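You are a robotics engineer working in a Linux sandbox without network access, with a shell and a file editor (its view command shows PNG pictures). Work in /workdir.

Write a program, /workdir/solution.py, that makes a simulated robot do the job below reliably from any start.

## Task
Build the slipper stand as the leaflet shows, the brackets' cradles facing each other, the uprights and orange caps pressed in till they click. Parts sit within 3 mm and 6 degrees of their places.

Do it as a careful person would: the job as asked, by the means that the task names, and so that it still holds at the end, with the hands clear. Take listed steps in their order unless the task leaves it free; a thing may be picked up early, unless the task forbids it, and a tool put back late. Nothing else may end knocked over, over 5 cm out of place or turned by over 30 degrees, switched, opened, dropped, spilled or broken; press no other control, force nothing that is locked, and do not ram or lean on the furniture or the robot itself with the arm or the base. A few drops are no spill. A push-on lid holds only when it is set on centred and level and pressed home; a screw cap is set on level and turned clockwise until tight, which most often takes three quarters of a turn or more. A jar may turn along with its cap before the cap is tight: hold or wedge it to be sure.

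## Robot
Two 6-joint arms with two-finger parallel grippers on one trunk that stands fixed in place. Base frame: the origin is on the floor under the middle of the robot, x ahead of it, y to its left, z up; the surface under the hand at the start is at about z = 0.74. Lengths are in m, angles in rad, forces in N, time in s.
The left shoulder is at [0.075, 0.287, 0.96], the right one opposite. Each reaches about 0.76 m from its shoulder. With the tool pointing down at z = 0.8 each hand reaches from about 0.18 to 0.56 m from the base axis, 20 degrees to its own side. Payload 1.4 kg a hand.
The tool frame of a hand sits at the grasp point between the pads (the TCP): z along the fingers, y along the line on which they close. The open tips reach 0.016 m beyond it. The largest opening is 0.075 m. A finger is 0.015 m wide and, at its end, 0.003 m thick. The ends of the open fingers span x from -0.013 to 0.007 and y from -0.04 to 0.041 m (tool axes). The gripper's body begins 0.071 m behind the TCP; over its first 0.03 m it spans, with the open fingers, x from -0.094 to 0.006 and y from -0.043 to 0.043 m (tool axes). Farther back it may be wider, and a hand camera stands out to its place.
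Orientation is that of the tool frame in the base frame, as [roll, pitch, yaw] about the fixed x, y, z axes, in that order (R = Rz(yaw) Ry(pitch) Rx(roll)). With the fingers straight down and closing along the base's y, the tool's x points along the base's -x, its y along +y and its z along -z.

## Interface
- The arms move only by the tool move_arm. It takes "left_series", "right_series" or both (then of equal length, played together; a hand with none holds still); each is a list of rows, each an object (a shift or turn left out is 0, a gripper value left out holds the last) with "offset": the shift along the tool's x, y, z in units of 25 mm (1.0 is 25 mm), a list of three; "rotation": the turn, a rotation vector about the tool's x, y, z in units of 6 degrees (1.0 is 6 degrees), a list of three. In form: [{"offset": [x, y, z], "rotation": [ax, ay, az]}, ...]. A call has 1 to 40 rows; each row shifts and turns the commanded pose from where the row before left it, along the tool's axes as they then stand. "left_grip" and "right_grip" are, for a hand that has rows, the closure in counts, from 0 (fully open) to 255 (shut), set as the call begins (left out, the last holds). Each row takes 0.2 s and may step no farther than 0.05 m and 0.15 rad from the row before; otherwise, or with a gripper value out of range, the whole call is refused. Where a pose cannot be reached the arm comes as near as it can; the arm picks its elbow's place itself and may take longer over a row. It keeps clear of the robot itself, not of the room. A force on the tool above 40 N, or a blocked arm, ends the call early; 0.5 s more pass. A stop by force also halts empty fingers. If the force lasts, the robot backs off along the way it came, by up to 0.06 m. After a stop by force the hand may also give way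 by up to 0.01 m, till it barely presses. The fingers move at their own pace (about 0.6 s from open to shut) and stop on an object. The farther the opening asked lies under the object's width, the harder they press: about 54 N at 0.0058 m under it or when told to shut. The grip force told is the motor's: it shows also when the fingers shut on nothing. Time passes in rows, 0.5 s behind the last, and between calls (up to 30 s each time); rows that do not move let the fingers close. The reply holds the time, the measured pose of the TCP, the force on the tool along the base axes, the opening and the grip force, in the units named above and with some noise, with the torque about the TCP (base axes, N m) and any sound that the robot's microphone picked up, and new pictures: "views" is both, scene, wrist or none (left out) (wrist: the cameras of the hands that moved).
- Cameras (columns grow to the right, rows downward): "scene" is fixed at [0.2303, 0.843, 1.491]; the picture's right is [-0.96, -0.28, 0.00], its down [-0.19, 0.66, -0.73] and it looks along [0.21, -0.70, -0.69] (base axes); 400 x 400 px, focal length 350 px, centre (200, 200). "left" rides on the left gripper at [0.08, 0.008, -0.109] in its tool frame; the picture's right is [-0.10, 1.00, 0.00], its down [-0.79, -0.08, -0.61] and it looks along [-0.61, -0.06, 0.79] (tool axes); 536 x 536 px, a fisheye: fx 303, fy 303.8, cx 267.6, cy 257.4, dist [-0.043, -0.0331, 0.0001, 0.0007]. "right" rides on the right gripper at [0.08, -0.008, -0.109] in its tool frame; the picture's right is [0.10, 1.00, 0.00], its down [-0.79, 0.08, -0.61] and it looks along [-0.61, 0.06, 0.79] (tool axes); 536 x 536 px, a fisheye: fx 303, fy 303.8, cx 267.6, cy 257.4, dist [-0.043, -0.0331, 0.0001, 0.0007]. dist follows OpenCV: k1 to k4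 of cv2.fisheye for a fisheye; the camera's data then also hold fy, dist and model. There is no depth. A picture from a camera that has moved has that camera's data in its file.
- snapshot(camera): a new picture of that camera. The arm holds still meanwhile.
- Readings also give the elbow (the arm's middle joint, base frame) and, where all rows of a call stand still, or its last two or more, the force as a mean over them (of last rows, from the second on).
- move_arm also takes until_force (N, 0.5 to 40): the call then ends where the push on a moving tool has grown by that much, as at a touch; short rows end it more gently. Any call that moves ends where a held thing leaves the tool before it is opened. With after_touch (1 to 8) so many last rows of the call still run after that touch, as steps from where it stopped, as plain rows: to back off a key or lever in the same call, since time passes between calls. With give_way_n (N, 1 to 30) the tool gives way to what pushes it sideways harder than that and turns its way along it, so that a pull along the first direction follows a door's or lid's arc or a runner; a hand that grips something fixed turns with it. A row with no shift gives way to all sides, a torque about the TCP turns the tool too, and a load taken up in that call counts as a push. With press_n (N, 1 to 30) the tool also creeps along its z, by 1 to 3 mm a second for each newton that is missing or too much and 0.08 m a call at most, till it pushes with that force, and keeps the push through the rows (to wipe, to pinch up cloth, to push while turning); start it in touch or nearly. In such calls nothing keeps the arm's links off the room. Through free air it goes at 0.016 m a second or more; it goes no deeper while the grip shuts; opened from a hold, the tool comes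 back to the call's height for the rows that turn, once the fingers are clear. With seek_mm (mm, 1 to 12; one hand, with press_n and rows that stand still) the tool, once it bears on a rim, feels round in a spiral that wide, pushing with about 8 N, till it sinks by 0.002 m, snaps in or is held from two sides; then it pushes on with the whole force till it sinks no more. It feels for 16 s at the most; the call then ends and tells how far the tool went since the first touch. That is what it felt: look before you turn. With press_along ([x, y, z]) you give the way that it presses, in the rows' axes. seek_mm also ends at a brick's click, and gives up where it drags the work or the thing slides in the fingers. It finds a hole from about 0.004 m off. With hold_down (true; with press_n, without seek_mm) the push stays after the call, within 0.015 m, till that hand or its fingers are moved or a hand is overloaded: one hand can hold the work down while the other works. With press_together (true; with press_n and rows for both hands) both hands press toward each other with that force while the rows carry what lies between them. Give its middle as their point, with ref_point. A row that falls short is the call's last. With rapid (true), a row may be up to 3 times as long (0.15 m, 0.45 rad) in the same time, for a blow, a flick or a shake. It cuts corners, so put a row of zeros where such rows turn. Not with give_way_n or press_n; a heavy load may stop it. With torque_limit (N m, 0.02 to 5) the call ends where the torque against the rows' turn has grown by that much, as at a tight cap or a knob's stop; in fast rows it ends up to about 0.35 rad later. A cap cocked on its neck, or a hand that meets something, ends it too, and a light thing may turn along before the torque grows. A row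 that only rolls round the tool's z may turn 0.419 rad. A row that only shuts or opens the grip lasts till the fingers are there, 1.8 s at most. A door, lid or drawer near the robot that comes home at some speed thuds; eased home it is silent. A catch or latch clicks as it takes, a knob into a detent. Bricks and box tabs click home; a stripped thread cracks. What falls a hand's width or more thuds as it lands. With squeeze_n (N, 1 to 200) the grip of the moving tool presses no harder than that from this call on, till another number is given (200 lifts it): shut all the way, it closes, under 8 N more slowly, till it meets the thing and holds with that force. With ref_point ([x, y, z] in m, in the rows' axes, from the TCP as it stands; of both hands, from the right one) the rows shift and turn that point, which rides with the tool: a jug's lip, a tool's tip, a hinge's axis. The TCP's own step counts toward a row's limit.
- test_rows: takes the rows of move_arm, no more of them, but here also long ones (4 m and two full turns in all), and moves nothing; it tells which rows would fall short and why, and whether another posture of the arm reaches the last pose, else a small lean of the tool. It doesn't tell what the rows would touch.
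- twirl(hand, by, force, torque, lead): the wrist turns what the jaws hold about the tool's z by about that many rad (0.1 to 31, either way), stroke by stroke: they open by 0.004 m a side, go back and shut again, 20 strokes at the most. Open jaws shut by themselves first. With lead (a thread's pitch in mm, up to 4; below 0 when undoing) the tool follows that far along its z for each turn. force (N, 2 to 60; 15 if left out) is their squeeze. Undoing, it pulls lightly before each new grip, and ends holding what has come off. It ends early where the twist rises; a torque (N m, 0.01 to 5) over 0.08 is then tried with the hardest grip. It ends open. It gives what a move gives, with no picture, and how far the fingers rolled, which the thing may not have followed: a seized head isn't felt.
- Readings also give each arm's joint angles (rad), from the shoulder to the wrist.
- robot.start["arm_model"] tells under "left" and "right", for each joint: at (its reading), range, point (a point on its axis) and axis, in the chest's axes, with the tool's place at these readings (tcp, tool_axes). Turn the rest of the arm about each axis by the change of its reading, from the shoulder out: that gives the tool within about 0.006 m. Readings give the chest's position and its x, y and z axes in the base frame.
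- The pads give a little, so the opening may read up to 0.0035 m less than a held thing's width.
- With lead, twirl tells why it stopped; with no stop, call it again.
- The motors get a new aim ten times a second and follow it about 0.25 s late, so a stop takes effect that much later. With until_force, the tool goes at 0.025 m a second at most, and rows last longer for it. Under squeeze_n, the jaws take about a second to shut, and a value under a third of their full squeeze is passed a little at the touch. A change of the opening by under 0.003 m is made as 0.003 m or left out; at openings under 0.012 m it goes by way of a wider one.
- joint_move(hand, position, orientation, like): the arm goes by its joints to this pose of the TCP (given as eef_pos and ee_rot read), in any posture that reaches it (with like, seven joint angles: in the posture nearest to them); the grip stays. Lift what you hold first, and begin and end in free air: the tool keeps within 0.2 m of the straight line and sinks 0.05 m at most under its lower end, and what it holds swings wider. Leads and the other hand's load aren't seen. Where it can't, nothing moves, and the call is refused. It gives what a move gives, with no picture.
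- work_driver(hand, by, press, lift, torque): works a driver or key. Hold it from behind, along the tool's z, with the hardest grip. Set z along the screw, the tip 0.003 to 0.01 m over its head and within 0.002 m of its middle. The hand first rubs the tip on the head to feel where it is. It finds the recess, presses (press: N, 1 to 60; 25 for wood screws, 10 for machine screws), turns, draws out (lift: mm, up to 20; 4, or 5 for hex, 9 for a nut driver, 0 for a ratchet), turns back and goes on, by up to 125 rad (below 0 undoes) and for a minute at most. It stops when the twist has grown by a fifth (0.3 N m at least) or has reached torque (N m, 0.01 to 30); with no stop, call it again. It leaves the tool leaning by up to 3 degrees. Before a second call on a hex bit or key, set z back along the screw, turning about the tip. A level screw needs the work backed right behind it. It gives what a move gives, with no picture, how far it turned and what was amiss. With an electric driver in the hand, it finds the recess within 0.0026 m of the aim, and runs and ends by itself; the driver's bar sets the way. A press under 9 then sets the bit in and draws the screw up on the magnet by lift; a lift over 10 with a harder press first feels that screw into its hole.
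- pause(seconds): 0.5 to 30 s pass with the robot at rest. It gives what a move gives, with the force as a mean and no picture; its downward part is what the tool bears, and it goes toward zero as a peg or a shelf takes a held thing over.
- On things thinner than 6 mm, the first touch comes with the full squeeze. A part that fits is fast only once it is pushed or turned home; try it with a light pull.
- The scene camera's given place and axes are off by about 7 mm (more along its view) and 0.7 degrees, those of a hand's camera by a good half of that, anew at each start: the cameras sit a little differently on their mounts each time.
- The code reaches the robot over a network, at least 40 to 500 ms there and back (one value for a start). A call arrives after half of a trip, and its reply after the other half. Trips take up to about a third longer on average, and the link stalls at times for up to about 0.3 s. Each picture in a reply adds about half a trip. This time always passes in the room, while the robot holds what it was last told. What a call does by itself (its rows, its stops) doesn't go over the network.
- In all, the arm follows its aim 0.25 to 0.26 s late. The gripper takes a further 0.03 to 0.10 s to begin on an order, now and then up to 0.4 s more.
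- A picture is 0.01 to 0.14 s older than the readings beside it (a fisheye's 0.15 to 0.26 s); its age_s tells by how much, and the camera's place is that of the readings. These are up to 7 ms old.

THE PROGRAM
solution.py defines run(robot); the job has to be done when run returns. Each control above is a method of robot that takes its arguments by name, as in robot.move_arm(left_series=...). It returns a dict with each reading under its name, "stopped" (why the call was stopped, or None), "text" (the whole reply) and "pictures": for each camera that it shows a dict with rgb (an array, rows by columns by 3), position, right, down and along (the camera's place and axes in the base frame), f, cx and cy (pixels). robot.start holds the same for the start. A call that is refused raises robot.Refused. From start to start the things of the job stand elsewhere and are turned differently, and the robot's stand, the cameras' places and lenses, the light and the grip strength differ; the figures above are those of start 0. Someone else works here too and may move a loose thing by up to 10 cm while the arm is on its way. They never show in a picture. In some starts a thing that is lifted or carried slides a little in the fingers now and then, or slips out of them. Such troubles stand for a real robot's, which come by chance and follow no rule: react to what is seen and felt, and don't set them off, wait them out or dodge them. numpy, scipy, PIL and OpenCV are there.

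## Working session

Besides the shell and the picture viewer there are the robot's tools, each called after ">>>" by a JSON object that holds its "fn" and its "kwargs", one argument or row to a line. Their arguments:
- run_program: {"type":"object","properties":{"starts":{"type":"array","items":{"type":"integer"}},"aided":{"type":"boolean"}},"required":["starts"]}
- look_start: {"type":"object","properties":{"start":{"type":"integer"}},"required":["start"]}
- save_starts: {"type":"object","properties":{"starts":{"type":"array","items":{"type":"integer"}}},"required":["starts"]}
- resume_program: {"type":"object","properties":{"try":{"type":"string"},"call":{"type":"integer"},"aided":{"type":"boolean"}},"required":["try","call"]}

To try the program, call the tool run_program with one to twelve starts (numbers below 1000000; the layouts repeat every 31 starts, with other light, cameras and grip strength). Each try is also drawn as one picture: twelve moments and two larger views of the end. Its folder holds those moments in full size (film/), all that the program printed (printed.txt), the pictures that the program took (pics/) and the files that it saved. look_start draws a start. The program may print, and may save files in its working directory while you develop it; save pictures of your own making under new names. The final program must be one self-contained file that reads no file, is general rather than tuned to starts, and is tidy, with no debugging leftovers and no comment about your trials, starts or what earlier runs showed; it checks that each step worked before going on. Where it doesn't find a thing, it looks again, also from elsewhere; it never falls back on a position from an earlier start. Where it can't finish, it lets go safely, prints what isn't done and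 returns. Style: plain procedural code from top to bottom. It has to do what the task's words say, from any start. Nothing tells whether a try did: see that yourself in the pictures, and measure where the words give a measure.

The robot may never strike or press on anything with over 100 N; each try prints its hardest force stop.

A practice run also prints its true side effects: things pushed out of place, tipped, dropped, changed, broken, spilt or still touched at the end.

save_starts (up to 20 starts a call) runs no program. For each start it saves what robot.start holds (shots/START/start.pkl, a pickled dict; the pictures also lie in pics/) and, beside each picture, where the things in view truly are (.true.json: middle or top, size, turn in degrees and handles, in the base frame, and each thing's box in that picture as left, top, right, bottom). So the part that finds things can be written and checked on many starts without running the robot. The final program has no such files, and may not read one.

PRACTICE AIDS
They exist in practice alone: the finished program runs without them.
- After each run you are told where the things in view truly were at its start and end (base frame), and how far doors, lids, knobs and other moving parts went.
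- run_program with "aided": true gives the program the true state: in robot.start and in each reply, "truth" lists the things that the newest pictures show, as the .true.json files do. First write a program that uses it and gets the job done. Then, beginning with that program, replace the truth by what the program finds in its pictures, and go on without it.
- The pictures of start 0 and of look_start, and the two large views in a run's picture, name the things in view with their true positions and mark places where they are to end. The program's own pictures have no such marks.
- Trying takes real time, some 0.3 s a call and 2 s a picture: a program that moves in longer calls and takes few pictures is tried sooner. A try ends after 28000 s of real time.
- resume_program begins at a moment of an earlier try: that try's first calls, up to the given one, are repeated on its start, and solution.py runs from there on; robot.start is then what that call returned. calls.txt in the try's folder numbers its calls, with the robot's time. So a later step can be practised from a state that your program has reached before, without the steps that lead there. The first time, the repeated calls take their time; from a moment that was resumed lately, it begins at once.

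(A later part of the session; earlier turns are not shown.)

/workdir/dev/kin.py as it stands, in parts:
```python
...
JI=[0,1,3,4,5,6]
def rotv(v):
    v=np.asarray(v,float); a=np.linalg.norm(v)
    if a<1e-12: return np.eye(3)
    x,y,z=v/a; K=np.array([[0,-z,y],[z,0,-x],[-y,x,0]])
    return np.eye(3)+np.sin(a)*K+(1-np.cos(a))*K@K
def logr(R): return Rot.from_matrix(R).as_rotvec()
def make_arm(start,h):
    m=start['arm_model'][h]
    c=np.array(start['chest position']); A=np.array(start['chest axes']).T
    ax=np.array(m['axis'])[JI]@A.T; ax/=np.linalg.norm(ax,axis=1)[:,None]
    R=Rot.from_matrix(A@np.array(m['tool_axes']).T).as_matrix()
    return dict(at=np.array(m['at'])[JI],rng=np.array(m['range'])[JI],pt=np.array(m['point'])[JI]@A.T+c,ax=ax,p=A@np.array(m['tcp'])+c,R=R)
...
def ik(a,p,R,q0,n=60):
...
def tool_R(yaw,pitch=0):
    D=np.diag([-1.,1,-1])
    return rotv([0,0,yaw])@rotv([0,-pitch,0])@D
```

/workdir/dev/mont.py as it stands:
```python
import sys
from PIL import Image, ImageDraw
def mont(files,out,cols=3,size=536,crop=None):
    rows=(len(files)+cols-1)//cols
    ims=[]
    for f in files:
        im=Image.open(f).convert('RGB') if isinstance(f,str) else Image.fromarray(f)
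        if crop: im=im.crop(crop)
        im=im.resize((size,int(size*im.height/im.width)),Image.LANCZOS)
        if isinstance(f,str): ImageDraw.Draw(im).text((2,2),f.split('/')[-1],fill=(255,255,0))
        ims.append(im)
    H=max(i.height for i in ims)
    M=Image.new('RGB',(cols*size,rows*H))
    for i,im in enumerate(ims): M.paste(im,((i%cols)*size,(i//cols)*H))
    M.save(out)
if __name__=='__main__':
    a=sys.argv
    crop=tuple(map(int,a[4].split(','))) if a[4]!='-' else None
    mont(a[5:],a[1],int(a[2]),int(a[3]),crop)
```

View /workdir/v/a.png

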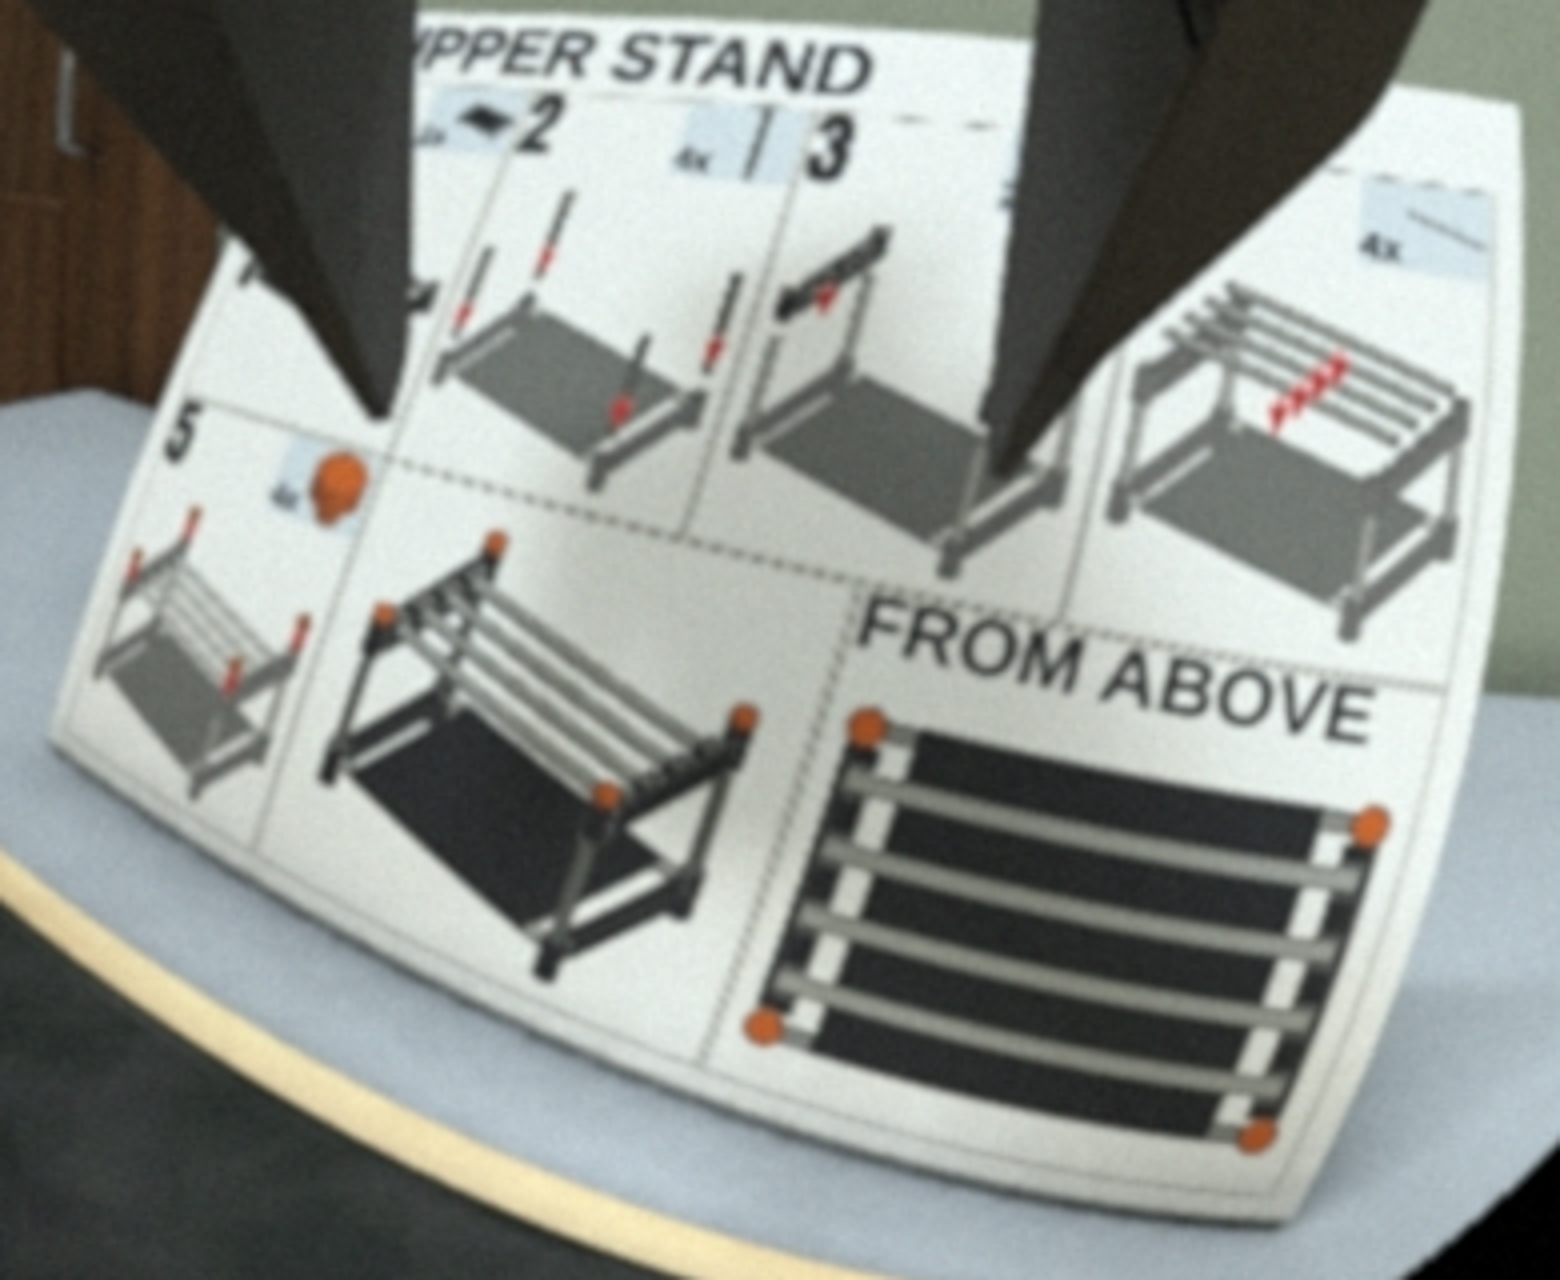

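```bash
cd /workdir; cat > dev/explore_lib.py <<'EOF'
import pickle
LOG=[]
CMD={}
ARM={}
QC={}
def pose(r,h):
    return np.array(r[h+'_eef_pos']),Rot.from_euler('xyz',r[h+'_ee_rot']).as_matrix()
def init(robot):
    s=robot.start
    LOG.append(('start',s,None))
    for h in ('left','right'):
        CMD[h]=pose(s,h); ARM[h]=make_arm(s,h); QC[h]=np.array(s[h+'_joint angles'])[JI]
def step_row(p0,R0,p1,R1):
    return {'offset':(R0.T@(p1-p0)/0.025).tolist(),'rotation':(logr(R0.T@R1)/np.radians(6)).tolist()}
def go(robot,h,p,R,grip=None,still=2,step=0.03,quiet=False,**kw):
    p=np.array(p,float)
    p0,R0=CMD[h]
    w=logr(R0.T@R)
    n=int(max(1,np.ceil(np.linalg.norm(p-p0)/step),np.ceil(np.linalg.norm(w)/0.1)))
    rows=[];q=QC[h];pa,Ra=p0,R0
    for i in range(1,n+1):
        pb=p0+(p-p0)*i/n; Rb=R0@rotv(w*i/n)
        q,e=ik(ARM[h],pb,Rb,q)
        if e>1e-4 or q[2]<0.4:
            print('UNREACHABLE',h,p,i,n,q.round(2)); return None
        rows.append(step_row(pa,Ra,pb,Rb)); pa,Ra=pb,Rb
    rows+=[{'offset':[0,0,0]}]*still
    a={h+'_series':rows}
    if grip is not None: a[h+'_grip']=grip
    r=robot.move_arm(**a,**kw)
    dq=q-QC[h]
    CMD[h]=(p,R); QC[h]=q
    pm,Rm=pose(r,h)
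    qm=np.array(r[h+'_joint angles'])[JI]
    if not quiet: print(h[0],r['time_s'],p.round(3),'e',((pm-p)*1000).round(1),'dq',((qm-q)*1000).round(0),np.sign(dq).astype(int),'F',r[h+'_ft_force'],'w',r[h+'_grip_width'],r['stopped'] or '', 'SHORT' if 'out of reach' in r['text'] else '')
    LOG.append((h,r,(p,R,q)))
    return r
def snap(robot,c):
    r=robot.snapshot(camera=c); LOG.append(('snap_'+c,r,None)); return r
def TR(yaw,pitch=0,roll=0): return tool_R(np.radians(yaw),np.radians(pitch))@rotv([np.radians(roll),0,0])
def save(): pickle.dump(LOG,open('log.pkl','wb'))
np.set_printoptions(suppress=True,linewidth=200)
EOF
cat > dev/e2.py <<'EOF'
def run(robot):
    init(robot)
    L=[([0.35,-0.13,0.96],0,0),([0.45,-0.085,0.93],0,10),([0.50,-0.085,0.86],0,15),([0.55,-0.085,0.85],0,25),([0.60,-0.085,0.86],0,38),([0.5,-0.085,0.95],0,25),
       ([0.48,-0.02,0.97],60,35),([0.50,0.04,0.96],80,40),([0.42,0.05,0.90],60,35),([0.42,0.03,0.86],30,30),([0.33,-0.1,0.86],0,10),([0.37,-0.13,0.82],0,25),([0.40,-0.15,0.81],0,42),([0.35,-0.2,0.83],0,10),([0.33,-0.2,0.97],0,5)]
    for p,y,pt in L:
        if go(robot,'right',p,TR(y,pt)): snap(robot,'right')
    L=[([0.40,0.16,0.97],0,15),([0.48,0.05,0.95],-40,35),([0.50,-0.03,0.88],-70,45),([0.47,-0.06,0.86],-60,50),([0.48,0.05,0.95],-40,35),([0.45,0.2,0.96],0,15),([0.45,0.31,0.87],0,15),([0.44,0.31,0.84],0,35),([0.42,0.45,0.86],0,20),([0.42,0.45,0.82],0,35),([0.55,0.40,0.86],0,25),([0.48,0.25,0.88],-80,25),([0.40,0.3,0.97],0,10)]
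    for p,y,pt in L:
        if go(robot,'left',p,TR(y,pt)): snap(robot,'left')
    save()
EOF
cat dev/kin.py dev/explore_lib.py dev/e2.py > solution.py
```

```text
(no output)
```

>>> {"fn": "run_program", "kwargs": {
  "starts": [11]
}}

```text
start 11: the program ran to its end; ended at 61 s after 56 calls; force stops 0; side effects: none; picture: runs/005_start11/film.png
truly, at the start (base frame, m): side bracket middle [0.505, -0.055, 0.772], turned -90.0 degrees; side bracket middle [0.505, -0.114, 0.772], turned 90.0 degrees; shelf rod middle [0.47, 0.381, 0.768], turned 0.0 degrees; shelf rod middle [0.47, 0.436, 0.768], turned 0.0 degrees; shelf rod middle [0.47, 0.491, 0.768], turned 0.0 degrees; shelf rod middle [0.47, 0.546, 0.768], turned 0.0 degrees; upright tube middle [0.505, -0.185, 0.827], turned -90.0 degrees; upright tube middle [0.505, -0.245, 0.827], turned -90.0 degrees; upright tube middle [0.585, -0.185, 0.827], turned -90.0 degrees; upright tube middle [0.585, -0.245, 0.827], turned -90.0 degrees; corner cap middle [0.356, -0.166, 0.764], turned 125.0 degrees; corner cap middle [0.345, -0.125, 0.768], turned -90.0 degrees; corner cap middle [0.457, -0.251, 0.764], turned -98.0 degrees; corner cap middle [0.381, -0.241, 0.764], turned -176.0 degrees; slipper stand bottom middle [0.5, 0.16, 0.775], turned -90.0 degrees; slipper stand board middle [0.47, 0.16, 0.755], turned -90.0 degrees
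truly, at the end (base frame, m): side bracket middle [0.451, -0.035, 0.772], turned -90.0 degrees; side bracket middle [0.505, -0.115, 0.772], turned 90.0 degrees; shelf rod middle [0.47, 0.381, 0.768], turned 0.0 degrees; shelf rod middle [0.47, 0.436, 0.768], turned 0.0 degrees; shelf rod middle [0.47, 0.491, 0.768], turned 0.0 degrees; shelf rod middle [0.47, 0.546, 0.768], turned 0.0 degrees; upright tube middle [0.505, -0.185, 0.827], turned -90.0 degrees; upright tube middle [0.505, -0.245, 0.827], turned -90.0 degrees; upright tube middle [0.585, -0.185, 0.827], turned -90.0 degrees; upright tube middle [0.585, -0.245, 0.827], turned -90.0 degrees; corner cap middle [0.356, -0.166, 0.764], turned 125.0 degrees; corner cap middle [0.345, -0.125, 0.768], turned -90.0 degrees; corner cap middle [0.457, -0.251, 0.764], turned -98.0 degrees; corner cap middle [0.381, -0.241, 0.764], turned -176.0 degrees; slipper stand bottom middle [0.5, 0.16, 0.775], turned -90.0 degrees; slipper stand board middle [0.47, 0.16, 0.755], turned -90.0 degrees
1] F [4.3, 3.4, 0.0] w 0.0749  
r 19.6 [0.42 0.03 0.86] e [3.4 1.8 7.9] dq [ -7.  -7. -19.  11. -16. -15.] [ 1  1  1 -1  1  1] F [1.7, 1.0, 0.6] w 0.0749  
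r 22.1 [ 0.33 -0.1   0.86] e [ 5.1  1.4 -6.8] dq [  1.  30. -11. -20.   8. -25.] [-1 -1  1  1 -1  1] F [3.4, 2.4, -1.4] w 0.0749  
r 23.8 [ 0.37 -0.13  0.82] e [-5.4  0.9 -6.4] dq [  2.  27. -17.  29. -15.  13.] [-1 -1  1 -1  1 -1] F [3.3, 2.9, -0.3] w 0.0749  
r 25.4 [ 0.4  -0.15  0.81] e [-4.5  3.2 -7.7] dq [  4.  23. -12.  23. -18.  14.] [-1 -1  1 -1  1 -1] F [1.3, 2.7, -1.9] w 0.0749  
r 27.7 [ 0.35 -0.2   0.83] e [-1.8 -1.4  1.4] dq [  6. -27.  29. -23.  19.  17.] [-1  1 -1  1 -1 -1] F [-3.0, -1.1, -0.2] w 0.0749  
r 29.8 [ 0.33 -0.2   0.97] e [ 0.  -2.2 -9.4] dq [  1.  20.  17. -15.  16.   5.] [ 1 -1 -1  1 -1  1] F [-0.5, 0.4, -1.1] w 0.0749  
l 31.7 [0.4  0.16 0.97] e [-4.7 -3.   9.8] dq [  1. -21. -12.  24. -22.  12.] [-1  1  1 -1  1 -1] F [0.4, -1.3, 2.4] w 0.0749  
l 34.3 [0.48 0.05 0.95] e [-7.9 10.  -2.1] dq [ -7. -20.  26.  24.  14.  15.] [ 1  1 -1 -1 -1 -1] F [-3.9, 1.5, -1.5] w 0.0749  
l 36.6 [ 0.5  -0.03  0.88] e [-4.9  7.5 -1. ] dq [ -2. -19.  25.  14.  19.  20.] [ 1  1 -1 -1 -1 -1] F [-4.1, 1.8, 0.4] w 0.0749  
l 38.0 [ 0.47 -0.06  0.86] e [ -7.   -3.1 -17.4] dq [  7.  39. -14.  15. -17. -11.] [ 1 -1  1 -1  1  1] F [3.4, -3.4, -0.7] w 0.0749  
l 40.1 [0.48 0.05 0.95] e [ -1.8  -1.1 -19.6] dq [ -2.  25.  31. -35. -23. -18.] [-1 -1 -1  1  1  1] F [0.8, -0.4, -1.8] w 0.0749  
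l 42.8 [0.45 0.2  0.96] e [ -3.   -4.7 -13.5] dq [  6.  19.  25. -21. -15. -11.] [-1 -1 -1  1  1  1] F [-1.3, 0.5, -1.5] w 0.0749  
l 44.9 [0.45 0.31 0.87] e [-0.3  1.4  8.4] dq [  2. -20.  -6.  15.  21.  18.] [-1  1  1 -1 -1 -1] F [1.4, -0.3, 1.1] w 0.0749  
l 46.7 [0.44 0.31 0.84] e [-4.7 -0.4 -7.1] dq [ 7. 21. -8. 24. 16. 13.] [-1 -1  1 -1 -1 -1] F [3.5, -0.6, -0.9] w 0.0749  
l 48.8 [0.42 0.45 0.86] e [-1.2  1.4  2.2] dq [  0. -21.  26. -28.  15.  16.] [-1  1 -1  1 -1 -1] F [-3.7, -3.0, -0.6] w 0.0749  
l 50.5 [0.42 0.45 0.82] e [ -3.6  -1.6 -11.7] dq [ 5. 34. -8.  7. 20. 13.] [-1 -1  1 -1 -1  1] F [3.4, 1.0, -1.1] w 0.0749  
l 52.6 [0.55 0.4  0.86] e [ 0.9 -0.1  6.7] dq [ -4. -31.  33. -33. -22. -16.] [ 1  1 -1  1  1  1] F [-4.7, -0.6, -0.6] w 0.0749  
l 56.5 [0.48 0.25 0.88] e [ -0.3   6.2 -15.4] dq [ -9.  30.  12. -25.  16.  12.] [ 1 -1  1  1 -1 -1] F [1.7, 0.5, -1.1] w 0.0749  
l 60.6 [0.4  0.3  0.97] e [ -1.4  -3.2 -13.6] dq [  2.  22.  26. -21. -21. -19.] [-1 -1  1  1  1  1] F [0.8, -0.6, -2.3] w 0.0749
```

```bash
cd /workdir; ls runs/005_start11/pics/*.png | xargs -n1 basename | tr '\n' ' '; python3 dev/mont.py v/a.png 4 450 40,0,500,400 $(ls runs/005_start11/pics/*_right.png | tail -15)
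```

```text
000_left.png 000_right.png 000_scene.png 002_right.png 004_right.png 007_right.png 009_right.png 011_right.png 014_right.png 016_right.png 019_right.png 021_right.png 023_right.png 026_right.png 028_right.png 030_right.png 033_right.png 035_right.png 037_left.png 040_left.png 042_left.png 044_left.png 047_left.png 049_left.png 051_left.png 054_left.png 056_left.png 058_left.png 061_left.png 063_left.png 066_left.png 
```

View /workdir/v/a.png

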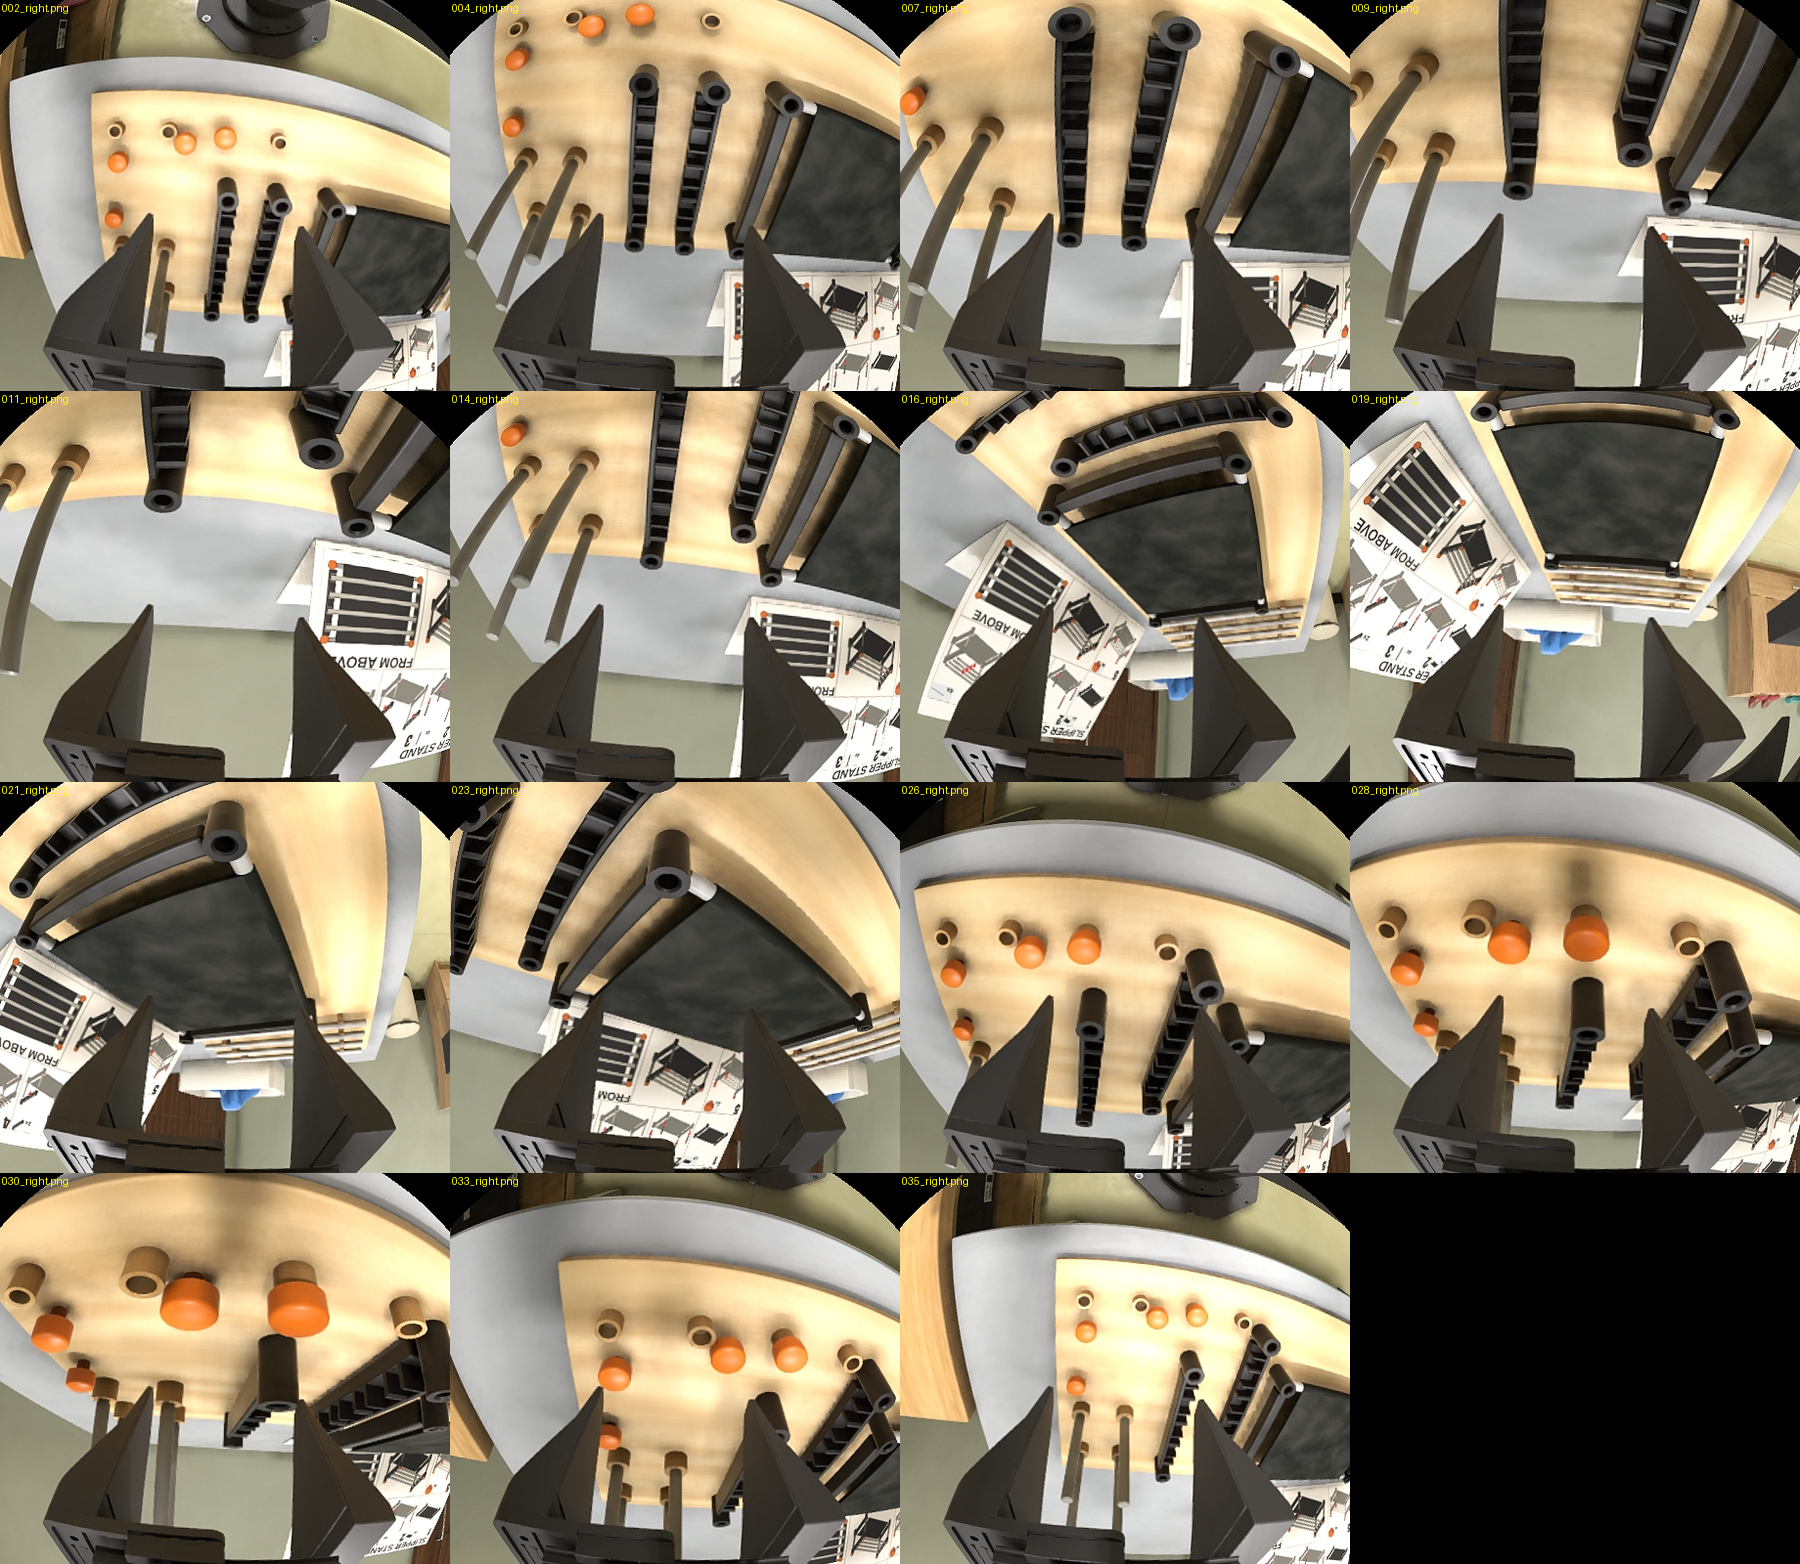

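```bash
cd /workdir; cat > dev/zoom.py <<'EOF'
import sys,cv2,numpy as np
def zoom(f,crop,k=3,g=0.55):
    im=cv2.imread(f) if isinstance(f,str) else f[:,:,::-1]
    x0,y0,x1,y1=crop
    im=cv2.resize(im[y0:y1,x0:x1],None,fx=k,fy=k,interpolation=cv2.INTER_CUBIC)
    return ((im/255.)**g*255).astype(np.uint8)
def tile(ims,cols):
    H=max(i.shape[0] for i in ims);W=max(i.shape[1] for i in ims)
    M=np.zeros((H*((len(ims)+cols-1)//cols),W*cols,3),np.uint8)
    for k,i in enumerate(ims): M[(k//cols)*H:(k//cols)*H+i.shape[0],(k%cols)*W:(k%cols)*W+i.shape[1]]=i
    return M
EOF
cd dev; python3 -c "
from zoom import *
P='../runs/005_start11/pics/'
cv2.imwrite('../v/a.png',tile([zoom(P+'007_right.png',(170,0,440,270)),zoom(P+'009_right.png',(170,0,440,270)),zoom(P+'023_right.png',(40,0,310,270)),zoom(P+'042_left.png',(130,0,400,270))],2))
"; cd ..;  python3 dev/mont.py v/b.png 4 400 40,0,500,400 $(ls runs/005_start11/pics/*_left.png | tail -12)
```

```text
(no output)
```

View /workdir/v/a.png

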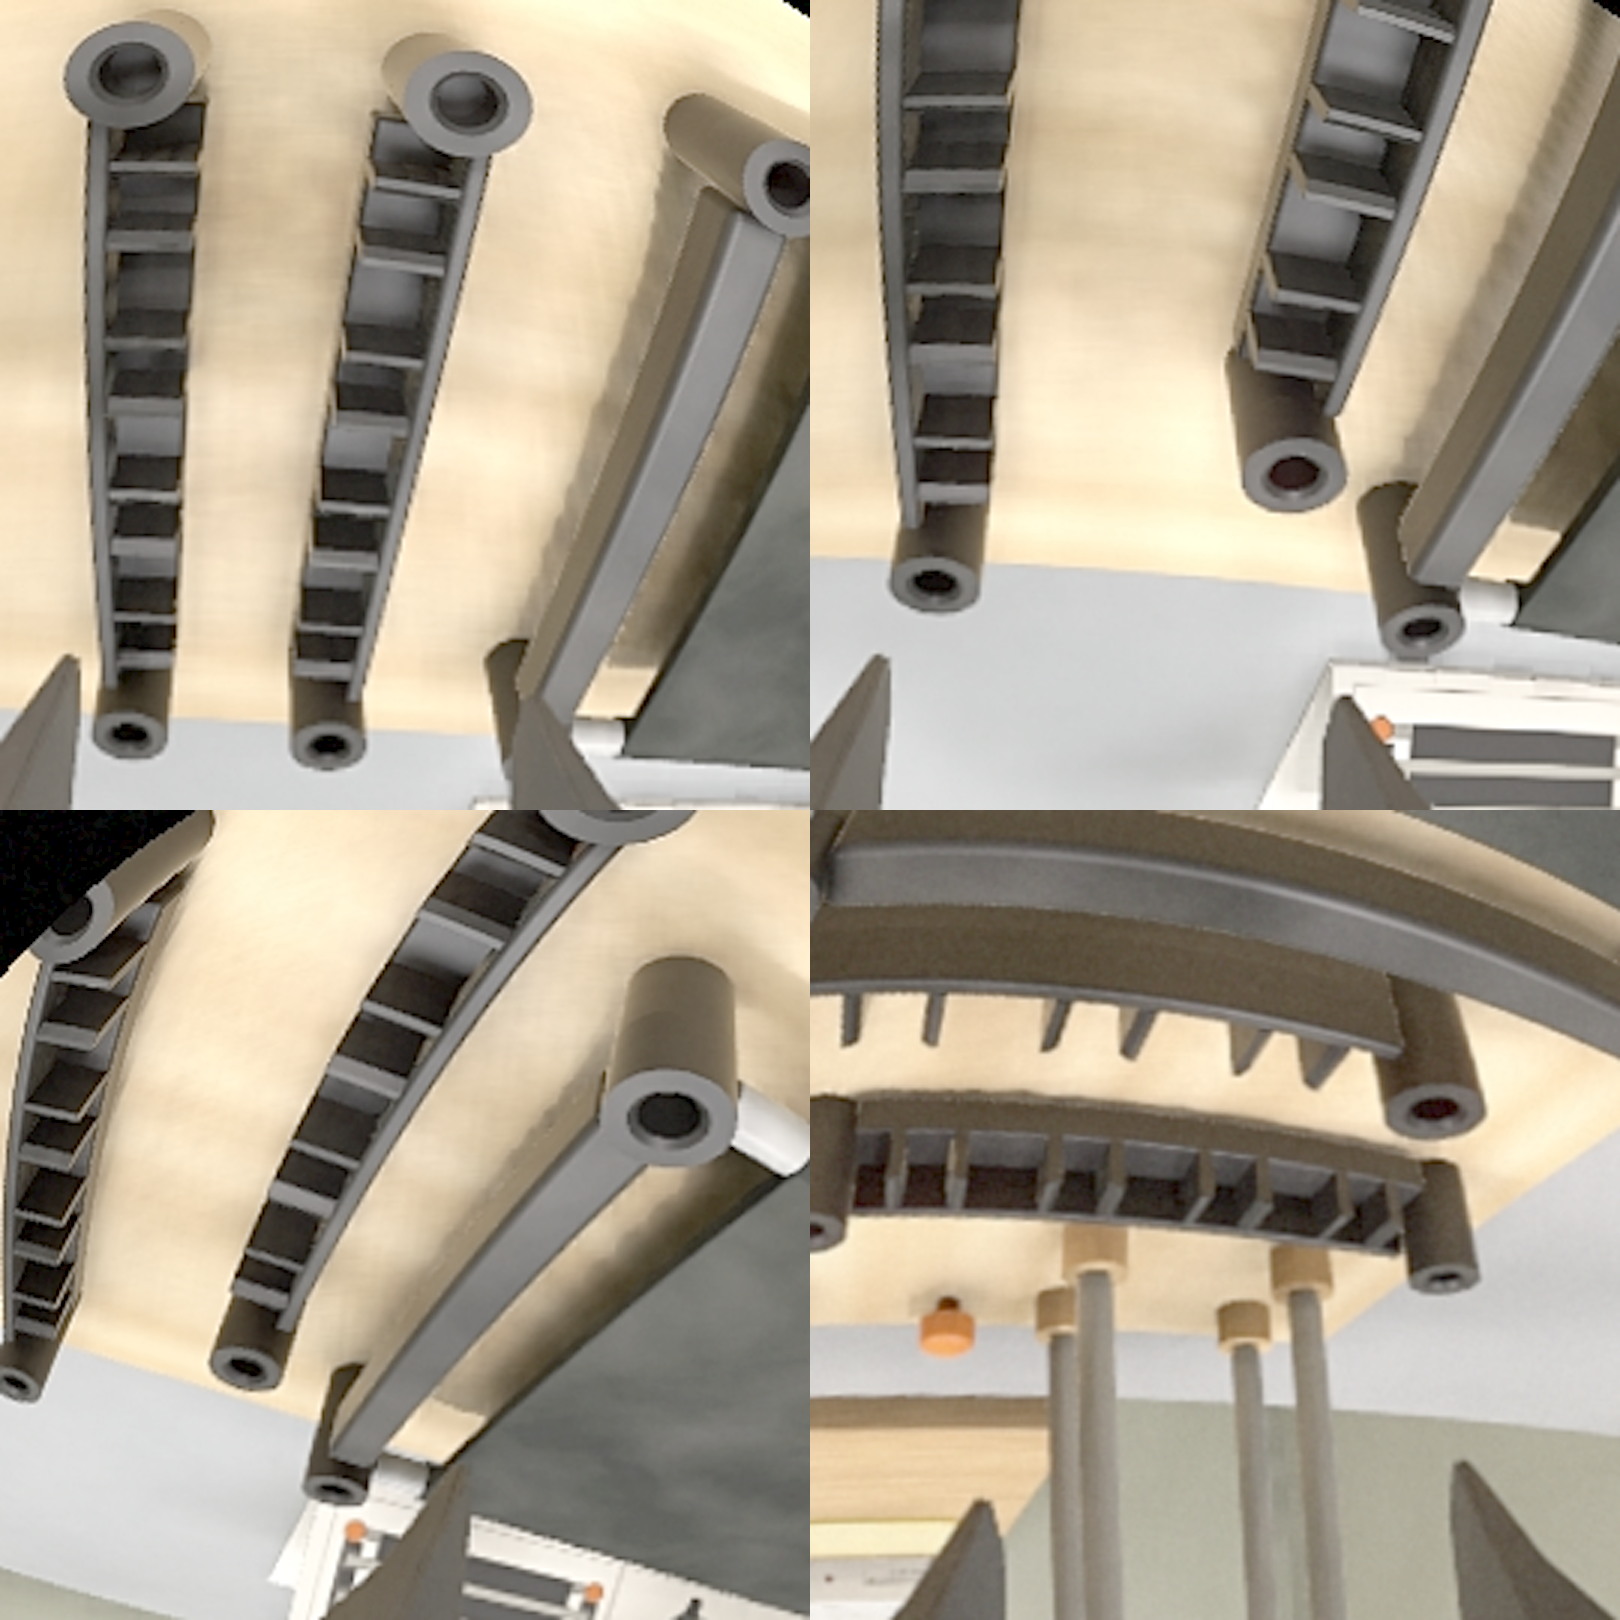

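View /workdir/v/b.png

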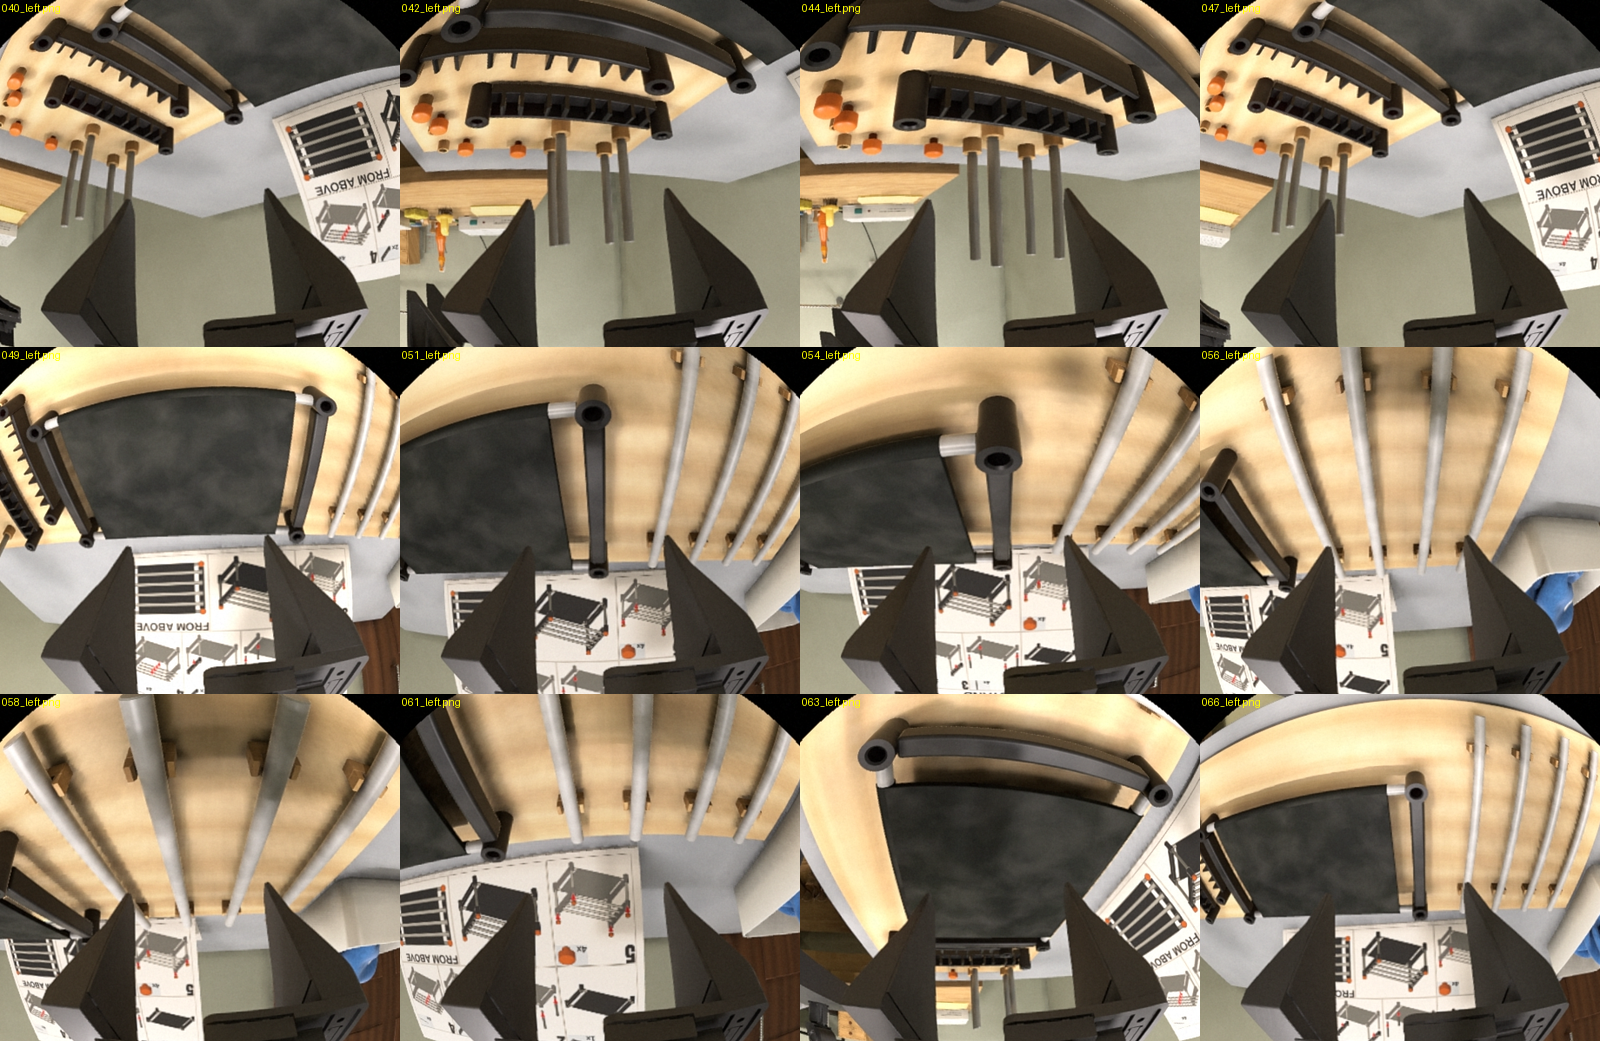

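```bash
cd /workdir
cat > dev/vis.py <<'EOF'
import numpy as np, cv2
from scipy.spatial import ConvexHull
from kin import *
NONE,DARK,WOOD,TABLE,METAL,ORANGE,PEG,HAND,CLOTH=range(9)
def T4(R=None,p=(0,0,0)):
    T=np.eye(4); T[:3,3]=p
    if R is not None: T[:3,:3]=R
    return T
def inv(T): return T4(T[:3,:3].T,-T[:3,:3].T@T[:3,3])
def app(T,P): return np.asarray(P)@T[:3,:3].T+T[:3,3]
def solid(V,mat,edges=True):
    V=np.asarray(V,float); H=ConvexHull(V)
    eq,idx=np.unique(np.round(H.equations,6)+0.0,axis=0,return_inverse=True); idx=idx.ravel()
    E=[]
    for s,(tri,nb) in enumerate(zip(H.simplices,H.neighbors)):
        for k in range(3):
            if idx[s]<idx[nb[k]]: E.append((tri[(k+1)%3],tri[(k+2)%3],idx[s],idx[nb[k]]))
    c=(V.min(0)+V.max(0))/2
    return dict(V=V,N=eq[:,:3],d=eq[:,3],E=np.array(E),c=c,r=np.linalg.norm(V-c,axis=1).max(),mat=mat,edges=edges)
def box(x0,x1,y0,y1,z0,z1,mat,edges=True):
    return solid([(x,y,z) for x in (x0,x1) for y in (y0,y1) for z in (z0,z1)],mat,edges)
def lathe(profile,mat,at=(0,0,0),axis=2,n=20,edges=True):
    a=np.arange(n)*2*np.pi/n; k=1+(np.pi/n)**2/6
    V=np.vstack([np.c_[k*r*np.cos(a),k*r*np.sin(a),np.full(n,z)] for r,z in profile])
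    return solid(np.roll(V,axis+1,axis=1)+at,mat,edges)
def cyl(r,z0,z1,mat,at=(0,0,0),axis=2,**k): return lathe([(r,z0),(r,z1)],mat,at,axis,**k)

def project(L,P):
    r=np.hypot(P[...,0],P[...,1])+1e-12
    t=np.arctan2(r,P[...,2]); t2=np.minimum(t,1.25)**2; k=L['dist']
    s=t*(1+t2*(k[0]+t2*(k[1]+t2*(k[2]+t2*k[3]))))/r
    return np.stack([L['cx']+L['f']*s*P[...,0],L['cy']+L['fy']*s*P[...,1]],-1)
def unproject(L,uv):
    x=(uv[...,0]-L['cx'])/L['f']; y=(uv[...,1]-L['cy'])/L['fy']
    td=np.hypot(x,y)+1e-12; t=td.copy(); k=L['dist']
    for _ in range(8):
        t2=np.minimum(t,1.25)**2; t=td/(1+t2*(k[0]+t2*(k[1]+t2*(k[2]+t2*k[3]))))
    return np.stack([np.sin(t)*x/td,np.sin(t)*y/td,np.cos(t)],-1)
def cam_pose(pic):
    return T4(Rot.from_matrix(np.c_[pic['right'],pic['down'],pic['along']]).as_matrix(),pic['position'])
def in_view(uv,m=3):
    return (uv[...,0]>m)&(uv[...,0]<535-m)&(uv[...,1]>m)&(uv[...,1]<535-m)&(np.hypot(uv[...,0]-267.6,uv[...,1]-257.4)<290-m)
def cast(parts,D):
    """parts: list of (solids, pose in the camera frame). D: unit rays. Depth, material, part index of first hit."""
    depth=np.full(len(D),9.0); mat=np.zeros(len(D),int); who=np.full(len(D),-1)
    for k,(solids,T) in enumerate(parts):
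        o=-T[:3,:3].T@T[:3,3]; Dl=D@T[:3,:3]
        for s in solids:
            v=s['c']-o; far=v@v-s['r']**2
            i=np.flatnonzero(Dl@v>np.sqrt(far)) if far>0 else np.arange(len(D))
            if not len(i): continue
            h=s['N']@o+s['d']; front=h>0
            if not front.any(): continue
            den=-(Dl[i]@s['N'].T)
            t0=(h[front]/np.maximum(den[:,front],1e-9)).max(1)
            t1=(h[~front]/np.minimum(den[:,~front],-1e-9)).min(1) if (~front).any() else 9.0
            ok=(t0<t1)&(t0<depth[i]); j=i[ok]
            depth[j]=t0[ok]; mat[j]=s['mat']; who[j]=k
    return depth,mat,who
def outline(solids,T,spacing=4.0):
    """Points on the outlines of solids seen from the camera: place, tangent and an inward point, in the part's frame."""
    o=-T[:3,:3].T@T[:3,3]; out=[]
    for k,s in enumerate(solids):
        if not s['edges']: continue
        front=s['N']@o+s['d']>0; E=s['E']; E=E[front[E[:,2]]!=front[E[:,3]]]
        if not len(E): continue
        A=s['V'][E[:,0]]; B=s['V'][E[:,1]]; ln=np.linalg.norm(B-A,axis=1)
        a=A-o; b=B-o
        ang=np.arctan2(np.linalg.norm(np.cross(a,b),axis=1),(a*b).sum(1))*303/spacing
        n=np.diff(np.r_[0,np.floor(np.cumsum(ang)+0.5)]).astype(int)
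        e=np.repeat(np.arange(len(E)),n); f=(np.arange(n.sum())-np.repeat(np.cumsum(n)-n,n)+0.5)/n[e]
        la=np.linalg.norm(a,axis=1)[e]; lb=np.linalg.norm(b,axis=1)[e]
        f=f*la/(f*la+(1-f)*lb)
        P=A[e]+f[:,None]*(B-A)[e]; tg=((B-A)/ln[:,None])[e]
        nr=np.cross(tg,P-o); nr/=np.linalg.norm(nr,axis=1)[:,None]
        nr*=np.sign(((P-s['c'])*nr).sum(1))[:,None]
        out.append(np.c_[P,tg,nr,np.full(len(P),s['mat']),np.full(len(P),k)])
    return np.vstack(out) if out else np.zeros((0,11))
def edge_points(L,parts,use,spacing=4.0):
    """Visible outline points of the parts numbered in use."""
    O=[outline(*parts[k],spacing) for k in use]
    k=np.concatenate([np.full(len(o),j) for o,j in zip(O,use)]).astype(int)
    Pc=np.vstack([app(parts[j][1],o[:,:3]) for o,j in zip(O,use)])
    Tg=np.vstack([o[:,3:6]@parts[j][1][:3,:3].T for o,j in zip(O,use)])
    Nr=np.vstack([o[:,6:9]@parts[j][1][:3,:3].T for o,j in zip(O,use)])
    O=np.vstack(O); uv=project(L,Pc); ok=in_view(uv,5)&(Pc[:,2]>0.01)
    O,k,Pc,Tg,Nr,uv=[a[ok] for a in (O,k,Pc,Tg,Nr,uv)]
    t=project(L,Pc+1e-4*Tg)-uv; n=np.c_[t[:,1],-t[:,0]]/(np.linalg.norm(t,axis=1)[:,None]+1e-12)
    n*=np.sign(((project(L,Pc+1e-4*Nr)-uv)*n).sum(1))[:,None]
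    D=unproject(L,np.vstack([uv+0.5*n,uv+3*n,uv-0.5*n,uv-2*n]))
    d,m,w=[a.reshape(4,-1) for a in cast(parts,D)]
    rng=np.linalg.norm(Pc,axis=1)
    ok=(d[0]>rng-0.003)&(d[2]>rng-0.012)&(w[2]==k)&(m[0]==m[1])&(m[2]==m[3])&(m[2]==O[:,9])&(m[0]!=m[2])
    return dict(P=O[ok,:3],part=k[ok],solid=O[ok,10].astype(int),uv=uv[ok],n=n[ok],inner=m[2][ok],outer=m[0][ok])
def sample(img,uv):
    sh=uv.shape[:-1]; u=uv.reshape(-1,2).astype(np.float32); n=len(u)
    u=np.vstack([u,np.zeros((-n%512,2),np.float32)]).reshape(-1,512,2)
    if not n: return np.zeros(sh+img.shape[2:],np.float32)
    o=cv2.remap(img,u,None,cv2.INTER_LINEAR,borderMode=cv2.BORDER_REPLICATE)
    return o.reshape((-1,)+img.shape[2:])[:n].reshape(sh+img.shape[2:])
def draw(rgb,E,k=2,found=None,g=0.7):
    im=cv2.resize(rgb[:,:,::-1],None,fx=k,fy=k,interpolation=cv2.INTER_CUBIC)
    im=((im/255.)**g*255).astype(np.uint8)
    for u in E['uv']:
        cv2.circle(im,tuple((((u+0.5)*k-0.5)*16).astype(int)),int(16*0.9),(0,255,0),-1,cv2.LINE_AA,4)
    if found is not None:
        for u in found: cv2.circle(im,tuple((((u+0.5)*k-0.5)*16).astype(int)),int(16*0.7),(255,0,255),-1,cv2.LINE_AA,4)
    return im
EOF
cd dev; python3 -c "
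from zoom import *
import pickle
P='../runs/005_start11/pics/'
cv2.imwrite('../v/a.png',tile([zoom(P+'009_right.png',(50,190,480,536),2,0.5),zoom(P+'061_left.png',(50,190,480,536),2,0.5),zoom('../shots/11/pics/000_scene.png',(0,0,215,190),4,0.5),zoom('../shots/3/pics/000_scene.png',(85,0,300,190),4,0.5)],2))
"
```

```text
(no output)
```

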